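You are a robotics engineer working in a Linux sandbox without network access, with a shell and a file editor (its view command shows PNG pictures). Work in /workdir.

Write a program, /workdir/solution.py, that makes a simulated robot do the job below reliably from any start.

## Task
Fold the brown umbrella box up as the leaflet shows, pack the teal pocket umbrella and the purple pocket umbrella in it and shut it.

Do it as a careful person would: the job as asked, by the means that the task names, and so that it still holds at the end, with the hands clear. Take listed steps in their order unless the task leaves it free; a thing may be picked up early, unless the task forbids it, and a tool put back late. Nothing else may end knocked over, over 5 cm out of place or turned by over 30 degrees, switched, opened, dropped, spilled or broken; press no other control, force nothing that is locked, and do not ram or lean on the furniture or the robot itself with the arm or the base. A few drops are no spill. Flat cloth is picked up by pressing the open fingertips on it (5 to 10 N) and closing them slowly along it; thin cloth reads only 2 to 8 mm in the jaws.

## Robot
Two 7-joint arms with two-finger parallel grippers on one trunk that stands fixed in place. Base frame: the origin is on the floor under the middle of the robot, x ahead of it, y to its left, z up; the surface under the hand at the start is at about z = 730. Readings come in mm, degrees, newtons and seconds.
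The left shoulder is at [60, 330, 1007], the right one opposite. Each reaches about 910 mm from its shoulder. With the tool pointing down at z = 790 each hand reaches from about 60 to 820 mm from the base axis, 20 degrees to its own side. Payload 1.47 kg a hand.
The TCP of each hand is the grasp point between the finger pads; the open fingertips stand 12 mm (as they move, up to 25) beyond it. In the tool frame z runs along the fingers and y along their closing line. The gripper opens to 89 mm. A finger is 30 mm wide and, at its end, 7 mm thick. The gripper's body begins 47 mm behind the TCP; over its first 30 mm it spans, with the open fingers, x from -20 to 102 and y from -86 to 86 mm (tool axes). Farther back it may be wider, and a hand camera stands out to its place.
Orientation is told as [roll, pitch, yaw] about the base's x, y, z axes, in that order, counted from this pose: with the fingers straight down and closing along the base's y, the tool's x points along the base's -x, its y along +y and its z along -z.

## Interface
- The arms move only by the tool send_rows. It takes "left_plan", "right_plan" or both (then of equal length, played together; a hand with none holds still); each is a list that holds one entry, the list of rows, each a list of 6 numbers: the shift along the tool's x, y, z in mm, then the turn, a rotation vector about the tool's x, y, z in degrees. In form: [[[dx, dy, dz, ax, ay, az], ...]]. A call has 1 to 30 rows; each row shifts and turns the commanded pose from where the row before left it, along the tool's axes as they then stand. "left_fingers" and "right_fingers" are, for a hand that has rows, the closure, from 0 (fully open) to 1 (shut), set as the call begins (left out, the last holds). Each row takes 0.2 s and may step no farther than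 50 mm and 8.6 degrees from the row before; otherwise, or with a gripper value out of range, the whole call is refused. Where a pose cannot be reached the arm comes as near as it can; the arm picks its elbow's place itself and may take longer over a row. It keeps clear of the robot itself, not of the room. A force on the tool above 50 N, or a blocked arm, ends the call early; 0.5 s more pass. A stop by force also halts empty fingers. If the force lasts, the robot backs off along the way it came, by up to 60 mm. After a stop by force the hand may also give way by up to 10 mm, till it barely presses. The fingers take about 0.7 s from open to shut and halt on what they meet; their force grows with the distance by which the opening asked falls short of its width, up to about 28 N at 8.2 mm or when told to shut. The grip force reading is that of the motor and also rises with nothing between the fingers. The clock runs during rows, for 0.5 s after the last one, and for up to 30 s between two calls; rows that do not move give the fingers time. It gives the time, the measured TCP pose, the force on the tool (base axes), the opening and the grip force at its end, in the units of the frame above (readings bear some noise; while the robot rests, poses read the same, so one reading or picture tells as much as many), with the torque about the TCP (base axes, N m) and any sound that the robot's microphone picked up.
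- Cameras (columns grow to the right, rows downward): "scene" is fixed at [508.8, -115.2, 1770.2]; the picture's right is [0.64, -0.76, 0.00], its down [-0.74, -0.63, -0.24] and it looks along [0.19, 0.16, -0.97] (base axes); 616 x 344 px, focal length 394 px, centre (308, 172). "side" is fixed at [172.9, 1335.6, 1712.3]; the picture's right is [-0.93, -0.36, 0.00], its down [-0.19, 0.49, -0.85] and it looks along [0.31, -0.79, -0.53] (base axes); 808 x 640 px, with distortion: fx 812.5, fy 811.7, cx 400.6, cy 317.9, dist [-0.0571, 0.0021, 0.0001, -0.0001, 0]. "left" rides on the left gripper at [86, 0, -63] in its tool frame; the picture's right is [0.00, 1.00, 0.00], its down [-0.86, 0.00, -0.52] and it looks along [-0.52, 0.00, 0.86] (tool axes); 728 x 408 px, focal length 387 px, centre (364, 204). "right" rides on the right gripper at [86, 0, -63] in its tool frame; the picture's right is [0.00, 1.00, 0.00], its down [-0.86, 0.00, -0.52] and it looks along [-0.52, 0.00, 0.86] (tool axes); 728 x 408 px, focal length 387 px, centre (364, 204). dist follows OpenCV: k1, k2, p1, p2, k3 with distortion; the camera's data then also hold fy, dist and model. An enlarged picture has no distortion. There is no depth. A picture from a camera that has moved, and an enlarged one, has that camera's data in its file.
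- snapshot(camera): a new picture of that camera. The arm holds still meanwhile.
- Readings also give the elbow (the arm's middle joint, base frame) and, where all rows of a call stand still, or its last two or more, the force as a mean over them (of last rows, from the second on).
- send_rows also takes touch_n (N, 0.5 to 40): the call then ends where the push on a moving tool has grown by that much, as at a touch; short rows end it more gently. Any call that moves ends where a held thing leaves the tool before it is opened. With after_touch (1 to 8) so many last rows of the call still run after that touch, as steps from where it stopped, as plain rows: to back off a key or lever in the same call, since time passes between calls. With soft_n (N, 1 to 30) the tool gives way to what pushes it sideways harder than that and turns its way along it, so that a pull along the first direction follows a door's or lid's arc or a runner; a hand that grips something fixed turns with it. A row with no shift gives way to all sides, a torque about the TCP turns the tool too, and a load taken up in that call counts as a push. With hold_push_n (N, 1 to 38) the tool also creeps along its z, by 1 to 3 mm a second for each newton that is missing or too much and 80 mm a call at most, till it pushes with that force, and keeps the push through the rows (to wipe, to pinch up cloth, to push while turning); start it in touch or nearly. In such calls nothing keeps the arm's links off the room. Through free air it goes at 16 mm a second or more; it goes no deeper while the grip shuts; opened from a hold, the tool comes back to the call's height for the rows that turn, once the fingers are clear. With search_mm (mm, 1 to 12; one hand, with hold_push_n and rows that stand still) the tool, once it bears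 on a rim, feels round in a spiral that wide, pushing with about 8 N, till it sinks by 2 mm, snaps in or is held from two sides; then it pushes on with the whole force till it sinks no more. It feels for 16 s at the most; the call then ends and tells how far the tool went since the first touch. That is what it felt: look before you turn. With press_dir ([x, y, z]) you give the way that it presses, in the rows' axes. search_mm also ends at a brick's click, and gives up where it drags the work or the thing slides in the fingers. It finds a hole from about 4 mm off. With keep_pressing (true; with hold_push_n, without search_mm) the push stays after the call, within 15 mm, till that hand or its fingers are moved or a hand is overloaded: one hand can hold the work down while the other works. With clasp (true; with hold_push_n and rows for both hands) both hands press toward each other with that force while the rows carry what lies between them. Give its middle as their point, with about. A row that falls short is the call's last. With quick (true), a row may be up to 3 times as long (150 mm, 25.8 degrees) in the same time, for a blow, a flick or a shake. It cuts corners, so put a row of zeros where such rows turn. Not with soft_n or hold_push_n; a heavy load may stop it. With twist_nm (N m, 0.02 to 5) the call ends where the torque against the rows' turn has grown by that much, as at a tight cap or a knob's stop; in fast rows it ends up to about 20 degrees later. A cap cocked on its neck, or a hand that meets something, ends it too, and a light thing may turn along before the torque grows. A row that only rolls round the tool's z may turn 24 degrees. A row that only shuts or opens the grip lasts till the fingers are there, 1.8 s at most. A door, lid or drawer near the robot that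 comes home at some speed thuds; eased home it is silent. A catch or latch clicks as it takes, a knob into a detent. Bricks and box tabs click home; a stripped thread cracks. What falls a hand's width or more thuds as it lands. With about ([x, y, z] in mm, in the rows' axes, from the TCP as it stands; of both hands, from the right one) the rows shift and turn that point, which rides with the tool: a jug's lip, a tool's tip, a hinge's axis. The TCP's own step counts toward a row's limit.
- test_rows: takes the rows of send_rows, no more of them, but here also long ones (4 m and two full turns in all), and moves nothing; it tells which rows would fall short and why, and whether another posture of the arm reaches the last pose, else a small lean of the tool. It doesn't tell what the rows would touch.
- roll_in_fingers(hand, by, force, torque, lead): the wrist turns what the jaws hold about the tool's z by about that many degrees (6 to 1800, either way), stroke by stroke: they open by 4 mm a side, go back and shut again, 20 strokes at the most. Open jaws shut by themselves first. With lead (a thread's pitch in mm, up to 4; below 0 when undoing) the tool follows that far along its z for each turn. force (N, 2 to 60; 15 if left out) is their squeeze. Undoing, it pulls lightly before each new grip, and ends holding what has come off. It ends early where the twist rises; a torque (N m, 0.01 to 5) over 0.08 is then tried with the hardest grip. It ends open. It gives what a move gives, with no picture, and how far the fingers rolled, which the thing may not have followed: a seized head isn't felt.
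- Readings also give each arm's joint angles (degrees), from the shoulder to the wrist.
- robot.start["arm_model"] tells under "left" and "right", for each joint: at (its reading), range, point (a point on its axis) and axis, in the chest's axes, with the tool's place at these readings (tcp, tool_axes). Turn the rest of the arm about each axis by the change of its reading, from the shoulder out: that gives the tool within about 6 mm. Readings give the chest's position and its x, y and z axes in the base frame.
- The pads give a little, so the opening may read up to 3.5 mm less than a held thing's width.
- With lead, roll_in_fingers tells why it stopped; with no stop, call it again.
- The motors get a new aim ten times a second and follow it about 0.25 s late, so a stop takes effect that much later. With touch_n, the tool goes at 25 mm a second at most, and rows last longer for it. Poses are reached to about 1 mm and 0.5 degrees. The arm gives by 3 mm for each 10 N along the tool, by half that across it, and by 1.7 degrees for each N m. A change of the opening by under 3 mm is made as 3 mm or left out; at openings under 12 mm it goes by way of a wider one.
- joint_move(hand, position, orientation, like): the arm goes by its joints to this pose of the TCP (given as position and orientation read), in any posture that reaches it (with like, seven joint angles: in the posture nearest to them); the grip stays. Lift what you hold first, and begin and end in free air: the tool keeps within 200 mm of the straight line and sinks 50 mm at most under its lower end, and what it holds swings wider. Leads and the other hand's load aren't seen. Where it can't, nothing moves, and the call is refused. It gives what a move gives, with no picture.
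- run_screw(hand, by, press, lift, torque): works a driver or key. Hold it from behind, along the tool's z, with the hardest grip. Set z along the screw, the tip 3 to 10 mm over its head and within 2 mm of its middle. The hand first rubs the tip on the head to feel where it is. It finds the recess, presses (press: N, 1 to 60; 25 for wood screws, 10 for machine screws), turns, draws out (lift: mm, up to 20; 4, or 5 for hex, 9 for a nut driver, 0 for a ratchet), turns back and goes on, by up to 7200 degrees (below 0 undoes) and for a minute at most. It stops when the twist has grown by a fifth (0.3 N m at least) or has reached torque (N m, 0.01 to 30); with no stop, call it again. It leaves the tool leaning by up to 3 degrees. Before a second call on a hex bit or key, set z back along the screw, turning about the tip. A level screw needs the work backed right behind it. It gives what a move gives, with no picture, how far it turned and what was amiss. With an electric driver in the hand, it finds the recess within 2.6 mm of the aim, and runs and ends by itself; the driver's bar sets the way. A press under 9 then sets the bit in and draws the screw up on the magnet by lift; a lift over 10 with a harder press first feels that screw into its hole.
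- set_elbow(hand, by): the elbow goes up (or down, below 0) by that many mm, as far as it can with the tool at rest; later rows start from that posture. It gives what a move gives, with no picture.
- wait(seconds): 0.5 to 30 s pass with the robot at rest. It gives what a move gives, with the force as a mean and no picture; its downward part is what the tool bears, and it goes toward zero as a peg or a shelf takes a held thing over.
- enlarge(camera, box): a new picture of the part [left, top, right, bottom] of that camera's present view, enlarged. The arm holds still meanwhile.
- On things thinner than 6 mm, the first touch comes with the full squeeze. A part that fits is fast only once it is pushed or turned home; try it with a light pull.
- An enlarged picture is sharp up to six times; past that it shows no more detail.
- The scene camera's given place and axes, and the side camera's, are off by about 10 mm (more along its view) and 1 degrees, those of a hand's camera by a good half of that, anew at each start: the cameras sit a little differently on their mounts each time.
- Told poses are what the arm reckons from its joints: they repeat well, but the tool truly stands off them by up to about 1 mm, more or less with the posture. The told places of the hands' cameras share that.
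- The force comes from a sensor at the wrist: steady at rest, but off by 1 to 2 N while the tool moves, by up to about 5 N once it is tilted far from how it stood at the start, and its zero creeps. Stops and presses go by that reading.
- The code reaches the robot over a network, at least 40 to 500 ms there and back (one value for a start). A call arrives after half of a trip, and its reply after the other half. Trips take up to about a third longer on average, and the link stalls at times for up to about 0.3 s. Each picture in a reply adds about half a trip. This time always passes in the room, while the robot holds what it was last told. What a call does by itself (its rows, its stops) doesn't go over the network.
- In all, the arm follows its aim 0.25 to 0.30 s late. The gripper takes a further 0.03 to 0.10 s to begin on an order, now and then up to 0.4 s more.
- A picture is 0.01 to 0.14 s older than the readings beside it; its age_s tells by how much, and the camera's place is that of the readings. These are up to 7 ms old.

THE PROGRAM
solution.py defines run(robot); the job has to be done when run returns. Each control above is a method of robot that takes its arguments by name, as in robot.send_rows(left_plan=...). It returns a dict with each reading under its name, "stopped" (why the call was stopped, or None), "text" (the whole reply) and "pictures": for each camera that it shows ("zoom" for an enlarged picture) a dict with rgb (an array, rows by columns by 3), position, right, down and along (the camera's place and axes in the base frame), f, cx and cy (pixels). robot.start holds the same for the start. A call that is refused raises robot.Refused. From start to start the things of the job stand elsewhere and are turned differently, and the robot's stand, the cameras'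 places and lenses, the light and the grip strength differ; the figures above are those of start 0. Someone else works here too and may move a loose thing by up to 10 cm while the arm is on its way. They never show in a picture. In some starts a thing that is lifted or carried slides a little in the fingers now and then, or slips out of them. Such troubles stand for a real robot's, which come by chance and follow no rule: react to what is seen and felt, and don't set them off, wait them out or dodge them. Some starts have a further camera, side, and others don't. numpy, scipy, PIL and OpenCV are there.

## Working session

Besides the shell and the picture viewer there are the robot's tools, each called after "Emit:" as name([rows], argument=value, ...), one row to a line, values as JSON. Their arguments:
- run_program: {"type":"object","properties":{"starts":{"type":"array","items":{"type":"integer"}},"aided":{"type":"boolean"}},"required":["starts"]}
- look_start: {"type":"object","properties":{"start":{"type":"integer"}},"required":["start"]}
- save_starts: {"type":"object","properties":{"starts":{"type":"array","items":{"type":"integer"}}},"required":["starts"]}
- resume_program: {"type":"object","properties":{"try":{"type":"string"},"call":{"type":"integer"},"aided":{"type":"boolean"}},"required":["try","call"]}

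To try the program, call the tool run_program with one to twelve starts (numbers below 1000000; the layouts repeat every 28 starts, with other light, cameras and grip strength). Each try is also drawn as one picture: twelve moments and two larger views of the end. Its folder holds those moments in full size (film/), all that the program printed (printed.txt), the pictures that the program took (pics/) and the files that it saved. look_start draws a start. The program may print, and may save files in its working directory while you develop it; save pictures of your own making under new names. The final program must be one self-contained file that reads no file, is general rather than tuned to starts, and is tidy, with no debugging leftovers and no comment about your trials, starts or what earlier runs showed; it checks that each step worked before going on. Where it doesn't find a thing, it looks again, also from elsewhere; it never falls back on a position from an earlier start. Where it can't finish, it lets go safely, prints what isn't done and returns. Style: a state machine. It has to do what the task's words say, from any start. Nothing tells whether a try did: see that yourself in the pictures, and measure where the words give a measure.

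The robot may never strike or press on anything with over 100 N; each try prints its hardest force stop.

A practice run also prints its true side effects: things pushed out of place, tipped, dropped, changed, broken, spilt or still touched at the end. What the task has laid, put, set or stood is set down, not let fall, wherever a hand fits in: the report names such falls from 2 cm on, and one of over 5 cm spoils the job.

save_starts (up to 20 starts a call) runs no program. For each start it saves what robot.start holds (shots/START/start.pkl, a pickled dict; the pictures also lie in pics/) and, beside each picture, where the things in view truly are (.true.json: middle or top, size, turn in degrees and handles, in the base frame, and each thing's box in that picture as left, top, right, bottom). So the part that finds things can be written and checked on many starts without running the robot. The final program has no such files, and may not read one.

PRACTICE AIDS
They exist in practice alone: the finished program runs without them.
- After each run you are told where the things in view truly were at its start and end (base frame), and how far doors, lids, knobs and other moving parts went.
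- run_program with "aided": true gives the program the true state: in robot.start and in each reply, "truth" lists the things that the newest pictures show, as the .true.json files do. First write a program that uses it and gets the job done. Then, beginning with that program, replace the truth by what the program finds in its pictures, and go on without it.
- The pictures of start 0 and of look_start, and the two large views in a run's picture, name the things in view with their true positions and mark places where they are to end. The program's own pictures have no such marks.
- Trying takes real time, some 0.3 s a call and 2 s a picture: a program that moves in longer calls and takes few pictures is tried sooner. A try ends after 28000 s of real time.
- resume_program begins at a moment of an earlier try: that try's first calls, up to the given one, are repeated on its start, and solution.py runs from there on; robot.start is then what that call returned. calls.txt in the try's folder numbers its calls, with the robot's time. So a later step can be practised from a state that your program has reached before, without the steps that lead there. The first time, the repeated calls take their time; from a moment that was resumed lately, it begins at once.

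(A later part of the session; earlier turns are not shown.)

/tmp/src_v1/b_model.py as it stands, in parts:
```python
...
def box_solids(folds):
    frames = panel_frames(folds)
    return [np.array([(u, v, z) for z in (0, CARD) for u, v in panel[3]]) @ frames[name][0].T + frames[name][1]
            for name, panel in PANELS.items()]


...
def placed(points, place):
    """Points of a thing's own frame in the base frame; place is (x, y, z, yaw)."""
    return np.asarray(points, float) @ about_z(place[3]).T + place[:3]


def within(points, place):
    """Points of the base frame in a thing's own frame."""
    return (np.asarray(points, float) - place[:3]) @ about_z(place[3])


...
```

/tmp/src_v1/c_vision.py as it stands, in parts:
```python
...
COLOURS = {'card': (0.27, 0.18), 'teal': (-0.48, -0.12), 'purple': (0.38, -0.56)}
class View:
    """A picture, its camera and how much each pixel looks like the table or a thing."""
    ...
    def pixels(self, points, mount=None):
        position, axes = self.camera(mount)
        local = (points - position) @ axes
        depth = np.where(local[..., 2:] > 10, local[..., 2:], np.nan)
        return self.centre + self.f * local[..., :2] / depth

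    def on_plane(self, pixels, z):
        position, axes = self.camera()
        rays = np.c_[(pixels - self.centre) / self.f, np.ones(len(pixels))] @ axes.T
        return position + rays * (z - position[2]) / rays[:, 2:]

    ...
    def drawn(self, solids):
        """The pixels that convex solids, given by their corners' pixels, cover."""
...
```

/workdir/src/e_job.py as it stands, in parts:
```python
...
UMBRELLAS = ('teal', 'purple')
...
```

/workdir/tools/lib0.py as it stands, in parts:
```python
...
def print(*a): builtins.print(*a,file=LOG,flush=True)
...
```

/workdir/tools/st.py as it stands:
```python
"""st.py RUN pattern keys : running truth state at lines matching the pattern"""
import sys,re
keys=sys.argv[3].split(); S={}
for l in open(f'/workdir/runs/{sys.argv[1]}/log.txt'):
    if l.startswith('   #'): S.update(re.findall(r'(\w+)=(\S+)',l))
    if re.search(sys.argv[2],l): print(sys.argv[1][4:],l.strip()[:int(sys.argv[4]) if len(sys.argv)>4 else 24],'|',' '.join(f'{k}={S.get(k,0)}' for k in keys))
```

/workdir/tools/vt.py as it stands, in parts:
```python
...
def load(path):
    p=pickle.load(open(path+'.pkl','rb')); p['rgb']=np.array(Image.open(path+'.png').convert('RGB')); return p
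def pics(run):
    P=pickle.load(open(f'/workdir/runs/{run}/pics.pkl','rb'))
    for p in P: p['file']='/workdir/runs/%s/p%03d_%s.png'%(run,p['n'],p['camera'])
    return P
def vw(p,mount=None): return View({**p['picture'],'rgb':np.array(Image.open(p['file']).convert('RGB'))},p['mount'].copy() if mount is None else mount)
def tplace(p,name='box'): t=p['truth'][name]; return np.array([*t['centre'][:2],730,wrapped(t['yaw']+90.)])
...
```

```bash
cd /workdir; for s in 104 109 106; do echo == $s; grep VARIANT runs/034_start$s/log.txt; awk '/==== shut/{n++} n>=1&&n<=2' runs/034_start$s/log.txt | grep -v "pic \|^let_go\|^find_\|^get_clear\|   -> " | cut -c1-250 | head -34; done
```

```text
== 104
VARIANT 100 [False]
==== shut call 288 t571 cpu16 None
lower_lid(right left 46)
   #289 t574 L -91.1,-0.2,53.4 F2.0,0.3,0.0 g0 R 240.4,0.3,69.5 F-0.1,0.7,0.4 g0 
   #290 t576 L -90.1,-0.3,27.6 F2.2,0.4,-0.2 g0 
   #291 t578 L -77.7,-0.3,27.9 F1.7,0.6,-0.2 g0 box=468,62,731/-90/0 teal=468,83,747/0/0 purple=467,25,747/0/0
   #292 t591 R -6.1,-0.3,81.2 F0.1,-0.1,2.2 g0 bw=91 lwg=86 lid=68 rwg=87 purple=468,25,747/0/0
tuck_flap(right left)
   #293 t594 L -73.1,-0.2,51.3 F-5.5,2.5,-1.3 g0 bw=89 f=81 lid=67 rbe=90
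   #294 t596 L -68.8,0.4,52.5 F-1.9,0.7,3.3 g0 R -10.0,0.1,72.4 F8.8,-6.8,17.7 g0 bw=90 f=94 iw=93 lwg=87 lid=74 wt=86 box=469,60,731/-90/0 teal=469,82,747/0/0 purple=469,23,747/0/0
   #295 t598 L -113.0,-0.9,69.1 F2.6,0.5,-0.1 g0 iw=92 wt=87 box=471,62,731/-90/0 teal=471,84,747/0/0 purple=471,25,747/0/0
press_lid(right)
   #296 t599 R -11.0,1.4,72.9 F1.0,0.9,2.3 g0 STOP touch bw=86 f=89 lid=78 box=472,64,731/-90/0 teal=472,85,747/0/0 purple=472,27,747/0/0
   #297 t604 L -112.9,-0.5,68.8 F2.5,0.5,0.0 g0 R -10.7,0.3,72.4 F0.8,1.3,2.7 g0 f=88 lid=79 purple=471,27,747/0/0
   #298 t606 R -10.8,-0.3,81.8 F-0.2,0.3,0.5 g0 bw=85 rbe=89
   #299 t607 R -10.4,-0.4,181.7 F0.1,0.3,0.3 g0 
   #300 t618 L -112.9,-0.5,68.8 F2.5,0.5,0.0 g0 
   #301 t649 L -112.9,-0.5,68.8 F2.5,0.6,0.0 g0 
==== inspect call 301 t649 cpu17 J 20,6,-9,139,44,39,66 | 67,23,-26,94,11,65,127
   #302 t651 L -100.2,0.3,177.0 F-0.3,0.7,0.3 g89 R 215.1,-0.2,206.2 F0.2,0.2,0.5 g89 
   fit 471.4,63.8,730.1,-89.9 err 0.2,-0.6/0.1 UNSURE sd 0.4,0.3,0.2 ag 0.87,0.23 bw=85(-0) lid=96(+17) f=54(-34) lbe=89(+5) lwg=88(+1) rbe=89(-0) rwg=85(-3)
   fit 471.1,63.9,730.1,-89.9 err 0.1,-0.9/0.1 sure sd 0.4,0.3,0.2 ag 1.00,1.00 bw=85(-0) lid=79(-0) f=54(-33) lbe=89(+5) lwg=86(-1) rbe=89(-0) rwg=85(-3)
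==== shut call 304 t651 cpu17 None
press_lid(right)
   #305 t654 R -7.0,-0.1,107.8 F0.5,0.1,0.3 g0 [right hand out of reach,: row 8 (row 8: the arm would meet the other arm; short by 21.0 mm and 0.0 degrees)] 
TROUBLE in press_lid a pose is out of reach
   #306 t655 R -5.0,-0.3,134.6 F1.5,1.9,-7.6 g0 
   #307 t656 L -98.1,-2.6,207.1 F-1.1,0.8,-0.1 g89 
==== look_round call 307 t656 cpu17 None
==== inspect call 307 t656 cpu17 J 26,-4,-4,125,-0,59,113 | 66,26,-26,98,13,59,126
   #308 t658 L -99.4,-0.9,176.7 F-0.3,0.9,0.3 g89 R 213.9,0.1,208.6 F-0.4,-0.1,0.8 g89 
   fit 472.2,63.6,730.1,-89.8 err 0.4,0.2/0.2 UNSURE sd 0.5,0.4,0.2 ag 0.87,0.22 bw=85(-1) lid=96(+17) f=52(-35) lbe=89(+5) lwg=86(-1) rbe=89(-0) rwg=85(-3)
   fit 471.2,63.7,730.1,-89.8 err 0.3,-0.8/0.2 sure sd 0.5,0.4,0.3 ag 1.00,1.00 bw=85(-0) lid=79(-0) f=52(-36) lbe=89(+5) lwg=84(-3) rbe=89(-0) rwg=85(-3)
== 109
VARIANT 108 [False]
==== shut call 300 t606 cpu17 None
lower_lid(left right 47)
   #301 t610 L 239.8,0.4,69.9 F0.4,0.0,-0.6 g0 R -92.1,1.1,53.3 F0.1,-0.2,0.2 g0 
   #302 t612 R -90.6,0.4,28.1 F0.1,-0.3,0.2 g0 
   #303 t613 R -79.4,0.9,27.5 F-1.5,-0.3,0.2 g0 box=472,-86,731/90/0 teal=471,-51,747/0/0 purple=472,-105,747/0/0
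   #304 t626 L -6.6,0.3,81.8 F1.7,-0.1,0.3 g0 bw=91 lwg=87 lid=67 rwg=87 purple=472,-105,747/-1/0
tuck_flap(left right)
   #305 t629 R -73.3,0.4,52.6 F-7.1,-3.0,-0.7 g0 bw=89 f=83 lid=66
   #306 t631 L -10.4,-0.5,72.1 F8.2,5.4,14.2 g0 R -69.7,-0.1,52.8 F-4.4,1.0,3.5 g0 bw=90 f=94 lid=74 box=473,-86,731/90/0 teal=472,-51,747/0/0 purple=473,-105,747/-1/0
   #307 t633 R -114.4,1.0,69.4 F0.0,-0.1,-0.1 g0 bw=91 lid=73 box=474,-88,731/90/0 teal=473,-52,747/0/0 purple=474,-107,747/0/0
press_lid(left)
   #308 t634 L -12.3,-0.8,72.3 F1.7,0.2,2.1 g0 STOP touch bw=89 f=92 iw=91 lid=75 box=474,-89,731/90/0 teal=473,-53,747/0/0 purple=474,-108,747/0/0
   #309 t640 L -11.1,0.2,72.3 F1.2,-0.9,1.6 g0 bw=87 f=90 lbe=90 lid=77
   #310 t641 L -11.8,0.4,82.2 F0.6,0.0,0.0 g0 bw=86 f=61 lid=73
   #311 t643 L -11.6,0.6,181.9 F0.4,0.0,-0.5 g0 bw=50 lwg=84 lid=44 rwg=82
   #312 t654 
   #313 t684 
==== inspect call 313 t684 cpu17 J 83,34,-49,87,27,71,120 | 28,6,-20,138,44,41,63
   #314 t686 L 214.8,0.1,205.9 F0.5,0.2,-0.6 g89 R -100.1,-0.3,177.3 F-0.2,-0.1,0.2 g89 
   #315 t688 set_elbow J 93,-1,-66,121,-1,60,117 | 34,-3,-15,129,-1,54,110 [left hand out of reach, : row 1] 
   fit 474.1,-88.3,730.2,89.8 err 0.7,-0.1/-0.2 UNSURE sd 0.3,0.2,0.2 ag 0.03,0.69 bw=89(+39) lid=91(+47) f=60(-0) lbe=89(-1) lwg=85(+1) rbe=90(+5) rwg=83(+1)
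   fit 474.2,-88.2,730.2,89.8 err 0.8,-0.2/-0.2 sure sd 0.3,0.2,0.2 ag 1.00,1.00 bw=54(+4) lid=41(-3) f=60(-0) lbe=89(-1) lwg=85(+1) rbe=90(+5) rwg=84(+1)
==== shut call 317 t688 cpu18 None
lower_lid(left right 95)
   #318 t691 L 144.2,0.4,54.8 F0.4,-0.2,-0.4 g0 R -91.3,-0.6,54.1 F-0.1,-0.1,0.0 g0 rbe=90
   #319 t693 R -90.9,-0.2,27.4 F-0.2,-0.6,-0.3 g0 
   #320 t695 R -79.0,-0.2,27.0 F-1.3,-0.2,0.3 g0 box=474,-85,731/90/0 teal=473,-50,747/0/0 purple=474,-104,747/-1/0
   #321 t701 L 72.4,-1.5,50.8 F1.7,0.0,0.7 g0 STOP touch bw=85 f=60 lid=45 box=476,-93,731/90/0 teal=475,-57,747/-1/0 purple=476,-112,747/-1/0
TROUBLE in lower_lid the wings did not go in
   #322 t702 L 72.9,-1.4,93.4 F0.7,0.0,-0.5 g0 bw=66 lid=46 box=476,-92,731/89/0 purple=476,-111,747/-1/0
   #323 t703 R -89.1,-0.8,94.6 F0.0,-0.3,-0.1 g0 bw=65 teal=475,-56,747/-1/0
==== look_round call 323 t703 cpu18 None
==== inspect call 323 t703 cpu18 J 82,25,-49,116,41,47,98 | 31,4,-20,137,40,41,71
   #324 t705 L 214.9,-0.1,207.4 F0.6,-0.2,-0.7 g89 R -99.3,-0.6,177.4 F0.2,-0.3,0.1 g89 lid=44
== 106
VARIANT 116 [True]
==== shut call 284 t608 cpu17 None
lower_lid(left right 46)
   #285 t611 L 240.5,0.2,69.1 F-0.7,0.6,-0.4 g0 R -90.8,0.9,53.8 F-0.2,-0.4,-0.6 g0 
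   #286 t613 R -90.2,0.8,27.7 F-0.2,-0.5,-0.7 g0 
   #287 t615 R -78.8,1.1,27.8 F-1.3,-0.8,-0.2 g0 box=472,-87,731/90/0 teal=470,-51,747/0/0 purple=471,-108,747/0/0
   #288 t628 L -5.9,0.1,81.6 F0.0,-0.2,1.0 g0 bw=91 lwg=87 lid=67 rwg=87
   #289 t636 L -5.8,0.1,81.3 F-0.7,0.1,1.6 g0 lid=68
   #290 t638 L -5.0,0.3,111.5 F0.6,0.9,-0.1 g0 bw=87 lwg=86 lid=57
   #291 t639 R -81.6,1.0,94.9 F-0.2,-0.5,-0.6 g0 
==== look_round call 291 t639 cpu17 None
==== inspect call 291 t639 cpu17 J 49,29,-4,95,2,56,135 | 12,3,-1,138,39,41,71
   #292 t641 L 214.6,-0.4,206.6 F-0.3,0.8,-0.2 g89 R -99.8,-0.4,177.0 F-0.1,-0.5,-0.6 g89 bw=50 lwg=85 lid=38 rwg=84
   fit 471.7,-87.0,729.9,89.8 err 0.0,0.3/-0.2 UNSURE sd 0.3,0.2,0.2 ag 0.02,0.67 bw=92(+41) lid=90(+52) f=67(+1) lbe=91(+6) lwg=87(+2) rbe=91(+6) rwg=84(+0)
   fit 471.7,-87.0,729.9,89.8 err 0.0,0.3/-0.2 sure sd 0.3,0.2,0.2 ag 0.94,1.00 bw=50(-0) lid=41(+3) f=67(+1) lbe=91(+6) lwg=87(+2) rbe=91(+6) rwg=86(+1)
==== shut call 294 t641 cpu18 None
lower_lid(left right 90)
   #295 t645 L 144.2,0.2,55.2 F0.1,0.3,-0.2 g0 R -90.4,-0.1,52.6 F-0.3,-0.6,-0.4 g0 lbe=90 rbe=90
   #296 t647 R -89.5,0.3,27.5 F-0.3,-0.6,-0.4 g0 
   #297 t649 R -78.6,-0.2,27.9 F-1.8,-0.4,0.1 g0 bw=49 box=472,-83,731/90/0 teal=470,-47,747/0/0 purple=471,-105,747/0/0
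   #298 t655 L 72.9,-0.4,48.1 F1.6,0.9,0.7 g0 STOP touch bw=89 lbe=91 wt=86 box=474,-90,731/90/0 teal=471,-55,747/0/0 purple=472,-112,747/0/0
TROUBLE in lower_lid the wings did not go in
   #299 t656 L 73.1,0.5,93.9 F0.3,-0.4,0.1 g0 bw=70 lid=39 teal=471,-54,747/0/0
   #300 t658 R -88.6,-1.4,94.6 F-0.2,-0.5,-0.9 g0 bw=69 lid=40 purple=472,-111,747/0/0
==== look_round call 300 t658 cpu18 None
==== inspect call 300 t658 cpu18 J 42,16,-6,120,19,39,112 | 13,3,-2,137,39,41,72
   #301 t660 L 215.2,-0.1,206.0 F-0.9,0.3,0.2 g89 R -98.5,-0.3,177.8 F0.0,-0.5,-0.7 g89 lid=38
   fit 473.1,-89.7,729.9,89.7 err 0.3,0.9/-0.3 UNSURE sd 0.3,0.2,0.2 ag 0.00,0.67 bw=94(+24) lid=89(+52) f=73(+7) lbe=91(+0) lwg=87(+2) rbe=91(+1) rwg=86(+1)
   fit 473.1,-89.7,729.9,89.7 err 0.3,0.9/-0.3 sure sd 0.3,0.2,0.2 ag 1.00,1.00 bw=49(-20) lid=42(+4) f=73(+7) lbe=91(+0) lwg=87(+2) rbe=91(+1) rwg=88(+4)
```

```bash
cd /workdir; grep -h "set_elbow" runs/034_start104/log.txt | cut -c1-140| head -30; for s in $(seq 100 111); do echo $s $(grep VARIANT runs/034_start$s/log.txt) $(grep -c set_elbow runs/034_start$s/log.txt) $(grep "==== " runs/034_start$s/log.txt | awk '$2!="inspect"{printf "%s ", $2}'); done
```

```text
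   #1 t2 set_elbow J 41,-8,-12,112,-2,76,-150 | 53,-28,-29,123,-13,83,-151 [right hand out of reach,: row 1] box=537,-94,731/-18/0 teal=578,
   #15 t22 set_elbow J 48,36,-27,78,16,69,92 | 54,5,-43,121,4,56,117 [right hand out of reach,: row 1] 
   #36 t60 set_elbow J 48,36,-26,78,16,70,92 | 51,5,-40,121,4,56,118 [right hand out of reach,: row 1] 
   #247 t505 set_elbow J 23,-2,-1,128,-0,54,112 | 65,-5,-40,124,-3,60,116 [right hand out of reach,: row 1] 
   #266 t541 set_elbow J 25,-2,-2,128,-0,54,112 | 60,-4,-36,124,-3,59,116 [right hand out of reach,: row 1] 
100 VARIANT 116 [False] 3 survey side bring side ears ears front lock wing wing look_round bring flap back_wall pack pack shut
101 VARIANT 100 [False] 1 survey side bring side ears ears front lock wing wing look_round bring flap back_wall pack pack shut
102 VARIANT 108 [False] 1 survey side bring side ears ears front lock wing wing look_round bring bring bring bring bring flap back_wall pack pack shut
103 VARIANT 116 [False] 2 survey side bring side side ears ears front lock wing wing look_round bring flap back_wall pack pack shut
104 VARIANT 100 [False] 5 survey side bring side ears ears front lock wing wing look_round bring flap back_wall pack pack shut shut look_round shut look_round shut look_round
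105 VARIANT 108 [False] 4 survey side bring side ears ears front lock wing wing look_round bring flap back_wall pack pack shut
106 VARIANT 116 [True] 0 survey side bring side ears ears front lock wing wing look_round bring flap back_wall pack pack shut look_round shut look_round shut look_round shut look_round
107 VARIANT 108 [False] 13 survey side bring side ears ears front lock wing wing look_round bring flap back_wall pack pack shut
108 VARIANT 116 [False] 2 survey side bring side ears ears front lock wing wing look_round bring flap back_wall pack pack shut
109 VARIANT 108 [False] 21 survey side bring side ears ears front lock wing wing look_round bring flap back_wall pack pack shut shut look_round shut look_round shut look_round
110 VARIANT 116 [False] 1 survey side bring side ears ears front lock wing wing look_round bring flap back_wall pack pack shut
111 VARIANT 100 [False] 17 survey side bring side ears ears front lock wing wing look_round bring flap back_wall pack pack shut shut look_round shut look_round shut look_round
```

```bash
cd /workdir; for s in $(seq 100 111); do echo == $s $(grep VARIANT runs/034_start$s/log.txt); python3 tools/st.py 034_start$s '^tuck_flap' 'f bw lid lwg rwg' 0 | head -1; awk '/^tuck_flap/{n++} n==1' runs/034_start$s/log.txt | grep "#" | head -4 | cut -c12-150 | sed 's/box=.*//' | sed 3d; done
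```

```text
== 100 VARIANT 116 [False]
start100  | f=67 bw=91 lid=67 lwg=87 rwg=87
7 R -71.2,0.7,52.7 F-3.3,-1.4,-0.1 g0 f=91 lbe=90 lwg=86 lid=64
9 L -10.4,-0.6,65.8 F2.2,-0.9,2.8 g0 R -69.6,-0.2,50.4 F-1.4,-0.2,-0.8 g0 bw=90 f=96 lwg=87 lid=78 
3 L -14.0,0.7,42.3 F1.1,-0.1,4.7 g0 f=87 ls=90 lwg=88 lid=93 rwg=88
== 101 VARIANT 100 [False]
start101  | f=56 bw=91 lid=68 lwg=87 rwg=87
9 R -73.6,0.4,51.1 F-6.5,-2.1,-1.0 g0 bw=89 f=80 lid=67 rbe=90
1 L -10.9,-0.8,66.1 F4.5,0.4,4.4 g0 R -68.0,0.4,49.9 F-1.5,0.1,-0.3 g0 bw=88 f=93 lid=80 
5 L -14.4,0.4,42.3 F0.9,1.3,7.2 g0 f=84 ls=90 lwg=88 lid=95 rs=90 rwg=88 wt=88
== 102 VARIANT 108 [False]
start102  | f=61 bw=91 lid=67 lwg=86 rwg=87
4 L -72.0,0.3,51.8 F-5.6,2.4,-1.1 g0 f=87 lbe=90 lid=65
6 L -69.1,-0.2,49.9 F-3.0,0.2,-0.2 g0 R -9.6,0.4,64.7 F3.7,0.5,3.6 g0 bw=88 f=94 lwg=87 lid=80 
0 R -13.5,-0.4,41.7 F1.3,-1.5,6.1 g0 f=85 ls=90 lwg=88 lid=95 rwg=88
== 103 VARIANT 116 [False]
start103  | f=66 bw=91 lid=67 lwg=87 rwg=87
4 R -71.3,-0.1,52.0 F-4.3,-1.2,-0.2 g0 f=91 lid=65
6 L -10.1,-1.6,64.7 F2.9,0.3,2.9 g0 R -69.2,-0.5,49.7 F-3.8,-0.3,-0.3 g0 bw=89 f=95 lid=79 
1 L -13.4,-0.4,41.9 F1.1,1.0,5.4 g0 f=86 ls=90 lwg=88 lid=94 rwg=88
== 104 VARIANT 100 [False]
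start104  | f=56 bw=91 lid=68 lwg=86 rwg=87
4 L -73.1,-0.2,51.3 F-5.5,2.5,-1.3 g0 bw=89 f=81 lid=67 rbe=90
6 L -68.8,0.4,52.5 F-1.9,0.7,3.3 g0 R -10.0,0.1,72.4 F8.8,-6.8,17.7 g0 bw=90 f=94 iw=93 lwg=87 lid=74 wt=86 
9 R -11.0,1.4,72.9 F1.0,0.9,2.3 g0 STOP touch bw=86 f=89 lid=78 
== 105 VARIANT 108 [False]
start105  | f=61 bw=91 lid=68 lwg=87 rwg=87
1 R -72.3,-0.4,52.4 F-5.1,-2.3,-0.3 g0 bw=90 f=88 lbe=90 lwg=86 lid=65 
3 L -10.0,-0.2,65.5 F2.4,-0.5,3.6 g0 R -69.0,-0.2,49.8 F-2.7,0.5,-0.2 g0 bw=88 f=94 lwg=87 lid=80 
7 L -14.3,0.5,43.0 F0.6,1.1,6.6 g0 bw=89 f=86 ls=90 lwg=88 lid=94 rs=90 rwg=88
== 106 VARIANT 116 [True]
== 107 VARIANT 108 [False]
start107  | f=62 bw=91 lid=67 lwg=87 rwg=87
1 L -72.2,-0.4,52.2 F-6.5,2.9,-0.8 g0 bw=90 f=87 lwg=86 lid=66
3 L -69.0,-0.9,49.3 F-4.2,-0.1,-0.6 g0 R -10.5,0.7,65.2 F3.9,-0.5,5.1 g0 bw=89 f=95 lwg=87 lid=80 
7 R -13.8,-0.1,42.5 F1.0,-1.2,7.3 g0 f=86 ls=90 lwg=88 lid=94 rwg=88
== 108 VARIANT 116 [False]
start108  | f=66 bw=91 lid=68 lwg=87 rwg=87
7 R -71.4,0.6,52.1 F-5.1,-1.2,0.0 g0 f=92 lwg=86 lid=65 teal=472,-68,747/0/0
9 L -11.2,-0.9,65.6 F3.7,0.8,5.6 g0 R -69.9,0.1,49.1 F-5.3,-0.9,0.5 g0 bw=89 f=102 lwg=87 lid=79 
3 L -14.9,0.0,42.6 F-0.1,1.2,7.8 g0 f=87 ls=90 lwg=88 lid=93 rs=90 rwg=88 wt=85
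== 109 VARIANT 108 [False]
start109  | f=60 bw=91 lid=67 lwg=87 rwg=87
9 R -73.3,0.4,52.6 F-7.1,-3.0,-0.7 g0 bw=89 f=83 lid=66
1 L -10.4,-0.5,72.1 F8.2,5.4,14.2 g0 R -69.7,-0.1,52.8 F-4.4,1.0,3.5 g0 bw=90 f=94 lid=74 
4 L -12.3,-0.8,72.3 F1.7,0.2,2.1 g0 STOP touch bw=89 f=92 iw=91 lid=75 
== 110 VARIANT 116 [False]
start110  | f=65 bw=91 lid=68 lwg=86 rwg=87
4 R -70.1,0.7,53.2 F-4.1,-0.2,-0.3 g0 f=96 lid=65 teal=418,-83,747/1/0 purple=419,-138,747/1/0
6 L -11.2,-1.3,65.7 F3.3,0.1,3.4 g0 R -69.1,0.1,49.7 F-4.3,0.3,-0.2 g0 bw=89 f=95 lwg=87 lid=79 
0 L -14.4,-0.1,42.1 F1.5,1.9,5.9 g0 bw=89 f=86 ls=90 lwg=88 lid=94 rwg=88
== 111 VARIANT 100 [False]
start111  | f=56 bw=91 lid=67 lwg=87 rwg=87
1 L -73.8,0.2,51.8 F-7.5,3.9,-0.2 g0 bw=89 f=77 lbe=90 lwg=86 lid=66
3 L -69.6,0.8,51.6 F-3.9,1.2,3.8 g0 R -10.7,1.3,71.8 F7.9,-4.1,14.4 g0 bw=90 f=96 iw=91 lwg=87 lid=74 wt=88 
7 R -12.2,2.1,72.1 F1.7,0.2,2.1 g0 STOP touch bw=88 f=91 lid=76 rbe=90 
```

```bash
cd /workdir; awk '/==== bring/{n++} n>=2&&n<=4' runs/034_start102/log.txt | grep -v "pic \|^let_go\|^find_\|^get_clear\|   -> " | cut -c1-190 | head -32; echo; awk '/==== side/{n++} n==2' runs/034_start103/log.txt | grep -v "pic \|^let_go\|^find_\|^get_clear\|   -> " | cut -c1-170 | head -32
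```

```text
==== bring call 194 t412 cpu13 None
slide(left 270 415,59,730,-90 100)
   #195 t415 L -63.8,-0.5,61.1 F-0.1,0.1,-0.3 g40 
   #196 t418 L -62.8,-0.1,17.2 F-0.4,0.2,-0.1 g40 
   #197 t420 L -62.7,-0.2,16.3 F-0.5,0.1,-0.1 g10 fw=90 iw=96 wt=85 box=420,-29,732/1/0
   #198 t424 L -1.4,151.4,16.2 F-0.9,0.4,-0.3 g10 box=415,58,732/-89/0
   #199 t425 L -62.8,0.1,17.1 F0.2,-0.4,-0.1 g39 fw=89 iw=95 wt=84 box=416,59,732/-89/0
   #200 t426 L -62.5,-0.2,94.8 F0.2,-0.5,-0.4 g39 
==== inspect call 200 t426 cpu13 J 18,-1,12,139,1,42,30 | 18,-5,4,131,0,54,111
   #201 t430 L -100.6,0.4,177.4 F0.3,-0.4,-0.2 g89 R 215.0,0.2,205.6 F0.5,-0.0,-0.4 g89 
   fit 415.4,58.7,730.0,-89.2 err 0.3,-0.6/-0.2 sure sd 0.3,0.2,0.1 ag 0.99,0.91 lbe=89(-2) lwg=85(+1) rbe=90(+1) rwg=86(+2)
   fit 415.4,58.7,730.0,-89.2 err 0.3,-0.6/-0.2 sure sd 0.3,0.2,0.1 ag 1.00,0.92 lbe=87(-4) lwg=85(+1) rbe=90(+1) rwg=17(-67)
==== bring call 203 t430 cpu13 right
slide(left 270 409,-33,730,0 100)
   #204 t434 L -62.8,-0.0,61.1 F-0.1,-0.7,-0.5 g40 
   #205 t437 L -63.2,0.1,17.0 F0.1,-0.4,-0.1 g40 
   #206 t439 L -63.0,0.2,16.2 F-0.0,-0.5,0.1 g10 fw=90 iw=96 wt=85 box=416,58,732/-89/0
   #207 t443 L 90.1,-70.6,16.3 F-0.0,-0.2,-0.2 g10 box=409,-31,732/0/0
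   #208 t445 L -62.6,-0.6,17.2 F-0.4,-0.1,-0.2 g39 fw=89 iw=95 wt=84 box=409,-32,732/0/0
   #209 t446 L -62.8,-0.9,94.9 F-0.4,-0.1,-0.2 g39 
==== inspect call 209 t446 cpu13 J 46,8,6,128,-1,44,143 | 20,-13,6,134,1,59,114
   #210 t448 L 29.2,135.3,176.8 F-0.3,-0.2,-0.1 g89 R 30.1,-135.2,175.6 F-0.3,-0.4,-0.2 g89 
   fit 407.7,-33.0,730.0,0.4 err -1.3,-1.0/0.4 sure sd 0.2,0.4,0.2 ag 0.98,0.78 lbe=90(-1) lwg=82(-2) rbe=90(+1) rwg=23(-61)
   fit 407.7,-32.9,730.0,0.5 err -1.3,-0.9/0.5 sure sd 0.3,0.4,0.1 ag 1.00,1.00 lbe=90(-1) lwg=82(-2) rbe=90(+1) rwg=87(+3)
==== bring call 212 t448 cpu14 None
slide(left 270 415,59,730,-90 100)
   #213 t451 L -63.1,-0.2,60.0 F-0.4,-0.6,-0.2 g40 
   #214 t454 L -62.9,0.3,16.6 F-0.3,-0.4,0.0 g40 
   #215 t456 L -62.9,0.2,15.9 F-0.4,-0.2,-0.1 g10 fw=90 iw=96 rbe=89 wt=85 box=408,-32,732/0/0
   #216 t460 L 7.1,155.8,15.8 F-0.0,-0.4,-0.4 g10 lwg=83 box=414,60,732/-90/0
   #217 t461 L -63.0,-0.1,16.8 F0.5,-0.2,-0.4 g39 fw=89 iw=95 wt=84 box=414,60,731/-90/0
   #218 t462 L -62.1,0.5,96.0 F0.5,-0.2,-0.3 g39 

==== side call 46 t78 cpu7 left
hold(right 0 -45)
   #47 t80 R 0.1,-45.3,45.6 F0.2,0.2,-0.3 g0 
   #48 t83 R -0.0,-45.7,7.7 F0.1,-0.3,0.6 g0 STOP touch box=464,24,731/1/0
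   #49 t84 R 0.5,-45.2,7.2 F-4.5,-2.8,12.9 g0 
   #50 t86 R 0.5,-45.2,7.3 F-1.2,-0.2,27.2 g0 
check_box(left)
   fit 464.4,24.5,730.3,0.8 err 0.4,0.5/-0.2 sure sd 0.3,0.3,0.1 ag 0.98 ls=65(-19)
fold_up(left 43 270 142 50 35)
   #52 t89 L 1.6,166.5,40.0 F-0.6,0.1,0.1 g50 
   #53 t92 L 0.7,165.2,0.2 F-0.5,0.3,0.3 g50 STOP touch 
   #54 t94 L 0.9,151.3,0.1 F0.1,1.1,2.1 g50 
   #55 t96 L -0.6,150.7,5.4 F-0.2,0.0,-0.5 g50 
   #56 t100 L 0.3,113.4,32.9 F0.0,0.7,-0.1 g50 ls=98
   #57 t102 L -0.3,90.4,23.8 F-1.9,6.3,4.6 g50 lbe=-14 lfe=-14 ls=141
   #58 t104 L -0.2,90.1,23.5 F-2.1,6.5,4.6 g50 lbe=-17 lfe=-17 ls=142
   #59 t106 L -0.2,90.0,23.5 F-2.1,6.4,4.5 g50 
   #60 t109 L -0.2,90.0,23.5 F-2.1,6.3,4.4 g50 
   #61 t111 L -0.2,89.9,23.5 F-2.0,6.3,4.4 g50 box=465,24,731/1/0
   #62 t113 L -1.1,138.8,74.6 F-0.5,0.4,-0.4 g50 lbe=-6 lfe=-6 ls=84
   #63 t114 R -6.3,-49.7,77.8 F0.1,-0.3,-0.1 g0 box=464,24,731/1/0
==== inspect call 63 t114 cpu8 J 38,6,-16,135,2,39,112 | 53,13,-21,129,41,35,89
   #64 t115 L 29.8,134.8,176.6 F-0.6,0.1,-0.2 g89 R 30.5,-134.6,177.9 F-0.1,0.1,-0.4 g89 
   fit 463.7,23.4,730.3,0.9 err -0.3,-0.6/-0.1 sure sd 0.2,0.2,0.1 ag 0.94,0.99 ls=80(-4)
```

```bash
cd /workdir; grep -h "send_rows J" runs/034_start*/log.txt | cut -c1-200 | head; echo; awk '/==== side/{n++} n==1' runs/034_start103/log.txt | grep "fit \|====" | cut -c1-170; cat > tools/fits.py <<'E'
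"""fits.py RUNPREFIX : worst errors of accepted fits by state"""
import sys,re,glob,collections,numpy as np
W=collections.defaultdict(list)
for f in sorted(glob.glob(f'/workdir/runs/{sys.argv[1]}*/log.txt')):
    st='';prev='';last=None
    for l in open(f):
        if l.startswith('===='):
            if last and st=='inspect':
                e=re.search(r'err (\S+),(\S+)/(\S+)',last); W[prev,'pos'].append(max(abs(float(e[1])),abs(float(e[2])))); W[prev,'yaw'].append(float(e[3]))
                W[prev,'ag'].append(min(map(float,re.search(r'ag (\S+)',last)[1].split(','))))
                for k,v,d in re.findall(r'(\w+)=(-?\d+)\(([-+]\d+)\)',last): W[prev,k].append(int(d))
            if st not in('inspect','look_round'): prev=st
            st=l.split()[1]; last=None
        if '   fit' in l and ' sure' in l: last=l
for s in dict.fromkeys(k[0] for k in W): print(s,' '.join(f'{k}:{min(v):g}..{max(v):g}' for (t,k),v in W.items() if t==s))
E
python3 tools/fits.py 034
```

```text
   #266 t551 L 28.1,0.9,190.4 F0.2,0.1,-2.2 g46 R -232.8,1.0,176.9 F0.1,-0.1,0.0 g89 send_rows J 171,-35,-114,96,-34,72,64 | 21,-9,-19,134,-4,54,95 teal=470,-54,925/0/0
   #267 t552 L 27.7,0.9,65.3 F-0.1,0.3,-1.8 g46 send_rows J 173,-47,-119,102,-47,61,72 | 21,-9,-19,134,-4,54,95 teal=470,-54,800/0/0
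   #268 t555 L 28.6,0.3,18.5 F0.4,0.0,-2.0 g46 send_rows J 174,-54,-120,102,-55,59,76 | 21,-9,-19,134,-4,54,95 teal=471,-53,752/0/0
   #269 t557 L 41.6,0.8,18.4 F0.2,0.2,-2.1 g46 send_rows J 172,-53,-120,105,-55,58,75 | 21,-9,-19,134,-4,54,95 lbe=85 lid=5 rbe=86 box=472,-81,731/90/0 teal=470,-40,752/0/0
   #270 t558 L 41.3,0.1,13.2 F0.3,0.4,-1.3 g46 send_rows J 172,-53,-120,104,-55,58,75 | 21,-9,-19,134,-4,54,95 STOP touch teal=471,-40,747/0/0
   #271 t560 L 41.4,0.1,13.9 F0.3,-0.0,-0.7 g51 send_rows J 172,-53,-120,104,-55,57,75 | 21,-9,-19,134,-4,54,95 
   #272 t561 L 41.8,0.8,59.0 F0.1,0.3,-0.6 g51 send_rows J 169,-50,-115,104,-52,61,74 | 21,-9,-19,134,-3,54,95 

==== side call 17 t22 cpu6 left
   fit 576.5,42.1,730.3,-15.9 err 0.7,-0.7/0.1 sure sd 0.2,0.2,0.1 ag 1.00 
==== inspect call 34 t56 cpu6 J 36,31,-24,101,16,51,80 | 47,26,-19,112,40,34,105
   fit 575.2,41.8,730.3,-15.9 err 0.3,-0.2/0.1 sure sd 0.2,0.2,0.1 ag 0.97,1.00 ls=75(-9)
==== bring call 37 t58 cpu7 right
==== inspect call 43 t74 cpu7 J 38,6,-11,131,2,43,26 | 51,22,-31,99,13,62,122
   fit 463.0,23.6,730.3,0.8 err 0.0,-0.4/-0.2 sure sd 0.2,0.2,0.1 ag 0.99,0.99 ls=64(-19)
survey pos:0.3..1.4 yaw:-0.6..0.5 ag:0.96..1
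side pos:0.2..1.5 yaw:-0.4..0.8 ag:0.82..1 ls:-9..2 rs:-3..5
bring pos:0.1..1.3 yaw:-0.6..0.9 ag:0.82..1 ls:-19..3 lbe:-4..1 lwg:-2..2 rbe:-1..1 rwg:-67..3 rs:-2..4
ears pos:0.1..1.3 yaw:-0.4..0.4 ag:0.83..1 ls:-3..3 lfe:-1..3 lbe:-1..1 rs:-5..5 rfe:-2..2 rbe:-1..1
front pos:0.1..1.1 yaw:-0.7..0.1 ag:0.97..1 fw:0..3 wt:-1..2 iw:-2..2 ls:0..4 lfe:-6..-1 lbe:-1..1 rs:2..4 rfe:-7..-3 rbe:-1..1
lock pos:0.3..0.9 yaw:-0.5..0.6 ag:0.99..1 lbe:-2..1 rbe:-1..2
wing pos:0.1..1.6 yaw:-0.5..0.6 ag:0.99..1 lbe:-1..1 lwg:-2..2 rbe:-1..2 rwg:1..3
flap pos:0.1..1.2 yaw:-0.4..0.3 ag:0.96..1 f:-2..0 lbe:-5..2 lwg:0..3 rbe:-1..2 rwg:-1..1
back_wall pos:0.1..1 yaw:-0.2..0.1 ag:0.83..1 bw:-4..1 lid:-1..6 f:-2..4 lbe:-5..2 lwg:0..3 rbe:-1..1 rwg:-3..1
pack pos:0.1..1 yaw:-0.6..0.3 ag:0.9..1 bw:-9..0 lid:0..12 f:-2..5 lbe:1..8 lwg:0..5 rbe:3..7 rwg:-5..3
shut pos:0.3..0.9 yaw:-0.3..0.4 ag:0.83..1 bw:-20..4 lid:-4..5 f:-37..14 lbe:-1..6 lwg:-3..2 rbe:0..6 rwg:-3..5
```

```bash
cd /workdir; cat tools/vt.py | head -30; ls runs/034_start102/p20[0-9]_*; python3 - <<'E'
exec(open('/workdir/tools/vt.py').read())
import pickle
P=pickle.load(open('runs/034_start102/pics.pkl','rb'))
out=[]
for p in P:
    if p['n'] in (202,203):
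        rgb=cv2.imread('runs/034_start102/p%03d_%s.png'%(p['n'],p['camera']))[...,::-1]
        v=View({**p['picture'],'rgb':rgb},p['mount'])
        e=np.zeros_like(rgb); e[v.card]=(255,160,0); e[v.table]=(0,120,0)
        out.append(np.hstack([rgb,e]))
cv2.imwrite('view/a.png',cv2.resize(np.vstack(out)[...,::-1],None,fx=0.7,fy=0.7))
E
```

```text
import sys,pickle,json,glob,os
exec(''.join(open('/workdir/src/'+f).read() for f in sorted(os.listdir('/workdir/src')) if f.endswith('.py')))
from PIL import Image
np.set_printoptions(suppress=True,precision=2,linewidth=200)
def load(path):
    p=pickle.load(open(path+'.pkl','rb')); p['rgb']=np.array(Image.open(path+'.png').convert('RGB')); return p
def pics(run):
    P=pickle.load(open(f'/workdir/runs/{run}/pics.pkl','rb'))
    for p in P: p['file']='/workdir/runs/%s/p%03d_%s.png'%(run,p['n'],p['camera'])
    return P
def vw(p,mount=None): return View({**p['picture'],'rgb':np.array(Image.open(p['file']).convert('RGB'))},p['mount'].copy() if mount is None else mount)
def tplace(p,name='box'): t=p['truth'][name]; return np.array([*t['centre'][:2],730,wrapped(t['yaw']+90.)])
def overlay(v,p,place,folds):
    im=np.array(Image.open(p['file']).convert('RGB'))
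    for s in box_solids(folds):
        q=v.pixels(placed(s,place))
        if np.isfinite(q).all(): cv2.polylines(im,[cv2.convexHull(np.round(q*8).astype(np.int32))],True,(255,0,255),1,cv2.LINE_AA,3)
    return im
runs/034_start102/p202_left.png
runs/034_start102/p203_right.png
```

View /workdir/view/a.png

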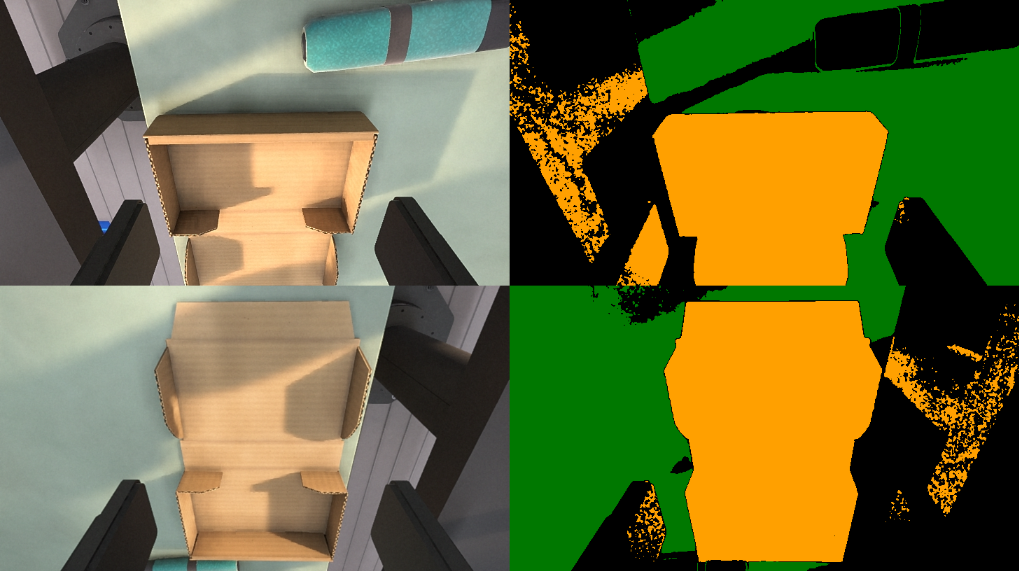

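```bash
cd /workdir; cat > tools/cstat.py <<'E'
exec(open('/workdir/tools/vt.py').read())
np.set_printoptions(precision=2)
c=np.array(COLOURS['card']); n=np.array([c[1],-c[0]])
for run in sorted(os.path.basename(r) for a in sys.argv[1:] for r in glob.glob(f'/workdir/runs/{a}*')):
    T=[];C=[]
    for p in pics(run):
        if p['state']!='inspect' or p['n']%3: continue
        v=vw(p); folds={k:p['truth'][k.replace('lid ','')]['now'] if k in p['truth'] and 'now' in p['truth'][k] else a for k,a in p['folds'].items()}
        place=tplace(p); m=v.drawn([v.pixels(placed(s,place)) for s in box_solids(folds)])
        K=lambda r:np.ones((r,r),np.uint8)
        ring=(cv2.dilate(m,K(61))>0)&(cv2.dilate(m,K(21))==0); core=cv2.erode(m,K(15))>0
        ring[270:]=0; core[270:]=0
        px=np.argwhere(ring); w=v.on_plane(px[:,::-1].astype(float),730); ok=w[:,0]>415
        for k in UMBRELLAS:
            if k in p['truth']:
                l=np.abs(within(w,np.r_[p['truth'][k]['centre'][:2],730,p['truth'][k]['yaw']+90])); ok&=np.linalg.norm(l[:,:2],axis=1)>125
        px=px[ok]; b=np.percentile(v.grey[v.table],80)
        f=lambda q:np.c_[v.colour[q[:,0],q[:,1]]@c/(c@c),v.colour[q[:,0],q[:,1]]@n/(c@c),v.grey[q[:,0],q[:,1]]/b,v.table[q[:,0],q[:,1]],v.card[q[:,0],q[:,1]]]
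        T.append(f(px))
        if not(p['truth'].get('teal',{}).get('centre',[0,0,0])[2]>745 or p['truth'].get('purple',{}).get('centre',[0,0,0])[2]>745): C.append(f(np.argwhere(core)))
    T=np.vstack(T);C=np.vstack(C); q=lambda A,i:np.percentile(A[:,i],[1,50,99])
    print(run[4:],'T',q(T,0),q(T,1),'%.2f %.2f'%(q(T,2)[0],T[:,3].mean()),'C',q(C,0),q(C,1),'%.2f %.2f'%(q(C,2)[0],C[:,4].mean()))
E
python3 tools/cstat.py 034 033
```

```text
start0 T [-0.04  0.01  0.07] [-0.08 -0.    0.06] 0.45 1.00 C [0.94 1.04 1.45] [-0.28  0.    0.09] 0.34 1.00
start11 T [-0.03  0.    0.18] [-0.1  -0.01  0.05] 0.26 0.97 C [0.92 1.01 1.31] [-0.21 -0.01  0.07] 0.34 1.00
start17 T [-0.05  0.    0.14] [-0.08 -0.    0.5 ] 0.43 0.98 C [0.95 1.04 1.5 ] [-0.29 -0.01  0.08] 0.33 1.00
start21 T [-0.06  0.02  0.14] [-0.11 -0.01  0.07] 0.43 1.00 C [0.93 1.06 1.49] [-0.26 -0.02  0.1 ] 0.33 1.00
start3 T [-0.04  0.    0.07] [-0.09 -0.01  0.04] 0.45 1.00 C [0.93 1.03 1.46] [-0.26 -0.01  0.08] 0.31 1.00
start5 T [-0.03  0.01  0.29] [-0.1  -0.    0.43] 0.21 0.92 C [0.95 1.04 1.32] [-0.18  0.01  0.11] 0.33 1.00
start6 T [-0.03  0.    0.05] [-0.08 -0.01  0.05] 0.52 1.00 C [0.91 1.   1.33] [-0.23  0.    0.08] 0.36 1.00
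start9 T [-0.04  0.    0.07] [-0.09 -0.01  0.05] 0.48 1.00 C [0.94 1.05 1.48] [-0.32 -0.02  0.07] 0.34 1.00
start100 T [-0.03  0.01  0.15] [-0.14 -0.01  0.03] 0.21 0.97 C [0.92 1.02 1.5 ] [-0.24 -0.02  0.06] 0.32 1.00
start101 T [-0.03 -0.    0.06] [-0.07 -0.01  0.06] 0.42 1.00 C [0.93 1.02 1.36] [-0.26 -0.02  0.06] 0.33 1.00
start102 T [-0.31 -0.02  0.63] [-0.29  0.    0.13] 0.42 0.78 C [0.65 0.96 1.63] [-0.31 -0.    0.13] 0.33 0.99
start103 T [-0.04  0.    0.08] [-0.09 -0.01  0.05] 0.48 1.00 C [0.93 1.02 1.38] [-0.27 -0.02  0.08] 0.34 1.00
start104 T [-0.27 -0.03  0.52] [-0.23  0.01  0.08] 0.38 0.93 C [0.78 1.07 1.64] [-0.34 -0.01  0.1 ] 0.30 1.00
start105 T [-0.03  0.    0.06] [-0.06 -0.01  0.06] 0.45 1.00 C [0.92 1.   1.32] [-0.21 -0.01  0.06] 0.33 1.00
start106 T [-0.04 -0.    0.11] [-0.05  0.    0.05] 0.45 1.00 C [0.99 1.08 1.44] [-0.25  0.03  0.11] 0.33 1.00
start107 T [-0.04  0.    0.19] [-0.14 -0.    0.04] 0.24 0.96 C [0.95 1.07 1.48] [-0.27 -0.01  0.07] 0.29 1.00
start108 T [-0.03  0.    0.13] [-0.11 -0.01  0.04] 0.28 0.97 C [0.94 1.02 1.46] [-0.23 -0.02  0.07] 0.36 1.00
start109 T [-0.07 -0.01  0.25] [-0.06 -0.    0.43] 0.39 0.96 C [0.95 1.05 1.47] [-0.32  0.02  0.11] 0.32 1.00
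start110 T [-0.05 -0.    0.06] [-0.1  -0.01  0.06] 0.50 1.00 C [0.94 1.02 1.38] [-0.24 -0.03  0.06] 0.35 1.00
start111 T [-0.05  0.    0.18] [-0.12  0.    0.07] 0.23 0.97 C [0.96 1.07 1.51] [-0.23  0.02  0.13] 0.36 1.00
```

Emit:
save_starts(starts=[120,121,122,123,124,125,126,127,128,129,130,131,132,133,134,135,136,137,138,139])

```text
shots/120: start.pkl, pics/000_scene.true.json, pics/000_right.true.json, pics/000_left.true.json, pics/000_side.true.json
shots/121: start.pkl, pics/000_scene.true.json, pics/000_right.true.json, pics/000_left.true.json, pics/000_side.true.json
shots/122: start.pkl, pics/000_scene.true.json, pics/000_right.true.json, pics/000_left.true.json, pics/000_side.true.json
shots/123: start.pkl, pics/000_scene.true.json, pics/000_right.true.json, pics/000_left.true.json, pics/000_side.true.json
shots/124: start.pkl, pics/000_scene.true.json, pics/000_right.true.json, pics/000_left.true.json, pics/000_side.true.json
shots/125: start.pkl, pics/000_scene.true.json, pics/000_right.true.json, pics/000_left.true.json, pics/000_side.true.json
shots/126: start.pkl, pics/000_scene.true.json, pics/000_right.true.json, pics/000_left.true.json, pics/000_side.true.json
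shots/127: start.pkl, pics/000_scene.true.json, pics/000_right.true.json, pics/000_left.true.json, pics/000_side.true.json
shots/128: start.pkl, pics/000_scene.true.json, pics/000_right.true.json, pics/000_left.true.json, pics/000_side.true.json
shots/129: start.pkl, pics/000_scene.true.json, pics/000_right.true.json, pics/000_left.true.json, pics/000_side.true.json
shots/130: start.pkl, pics/000_scene.true.json, pics/000_right.true.json, pics/000_left.true.json, pics/000_side.true.json
shots/131: start.pkl, pics/000_scene.true.json, pics/000_right.true.json, pics/000_left.true.json, pics/000_side.true.json
shots/132: start.pkl, pics/000_scene.true.json, pics/000_right.true.json, pics/000_left.true.json, pics/000_side.true.json
shots/133: start.pkl, pics/000_scene.true.json, pics/000_right.true.json, pics/000_left.true.json, pics/000_side.true.json
shots/134: start.pkl, pics/000_scene.true.json, pics/000_right.true.json, pics/000_left.true.json, pics/000_side.true.json
shots/135: start.pkl, pics/000_scene.true.json, pics/000_right.true.json, pics/000_left.true.json, pics/000_side.true.json
shots/136: start.pkl, pics/000_scene.true.json, pics/000_right.true.json, pics/000_left.true.json, pics/000_side.true.json
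shots/137: start.pkl, pics/000_scene.true.json, pics/000_right.true.json, pics/000_left.true.json, pics/000_side.true.json
shots/138: start.pkl, pics/000_scene.true.json, pics/000_right.true.json, pics/000_left.true.json, pics/000_side.true.json
shots/139: start.pkl, pics/000_scene.true.json, pics/000_right.true.json, pics/000_left.true.json, pics/000_side.true.json
```

Emit:
save_starts(starts=[140,141,142,143,144,145,146,147,148,149,150,151,152,153,154,155,156,157,158,159])

```text
shots/140: start.pkl, pics/000_scene.true.json, pics/000_right.true.json, pics/000_left.true.json, pics/000_side.true.json
shots/141: start.pkl, pics/000_scene.true.json, pics/000_right.true.json, pics/000_left.true.json, pics/000_side.true.json
shots/142: start.pkl, pics/000_scene.true.json, pics/000_right.true.json, pics/000_left.true.json, pics/000_side.true.json
shots/143: start.pkl, pics/000_scene.true.json, pics/000_right.true.json, pics/000_left.true.json, pics/000_side.true.json
shots/144: start.pkl, pics/000_scene.true.json, pics/000_right.true.json, pics/000_left.true.json, pics/000_side.true.json
shots/145: start.pkl, pics/000_scene.true.json, pics/000_right.true.json, pics/000_left.true.json, pics/000_side.true.json
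shots/146: start.pkl, pics/000_scene.true.json, pics/000_right.true.json, pics/000_left.true.json, pics/000_side.true.json
shots/147: start.pkl, pics/000_scene.true.json, pics/000_right.true.json, pics/000_left.true.json, pics/000_side.true.json
shots/148: start.pkl, pics/000_scene.true.json, pics/000_right.true.json, pics/000_left.true.json, pics/000_side.true.json
shots/149: start.pkl, pics/000_scene.true.json, pics/000_right.true.json, pics/000_left.true.json, pics/000_side.true.json
shots/150: start.pkl, pics/000_scene.true.json, pics/000_right.true.json, pics/000_left.true.json, pics/000_side.true.json
shots/151: start.pkl, pics/000_scene.true.json, pics/000_right.true.json, pics/000_left.true.json, pics/000_side.true.json
shots/152: start.pkl, pics/000_scene.true.json, pics/000_right.true.json, pics/000_left.true.json, pics/000_side.true.json
shots/153: start.pkl, pics/000_scene.true.json, pics/000_right.true.json, pics/000_left.true.json, pics/000_side.true.json
shots/154: start.pkl, pics/000_scene.true.json, pics/000_right.true.json, pics/000_left.true.json, pics/000_side.true.json
shots/155: start.pkl, pics/000_scene.true.json, pics/000_right.true.json, pics/000_left.true.json, pics/000_side.true.json
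shots/156: start.pkl, pics/000_scene.true.json, pics/000_right.true.json, pics/000_left.true.json, pics/000_side.true.json
shots/157: start.pkl, pics/000_scene.true.json, pics/000_right.true.json, pics/000_left.true.json, pics/000_side.true.json
shots/158: start.pkl, pics/000_scene.true.json, pics/000_right.true.json, pics/000_left.true.json, pics/000_side.true.json
shots/159: start.pkl, pics/000_scene.true.json, pics/000_right.true.json, pics/000_left.true.json, pics/000_side.true.json
```

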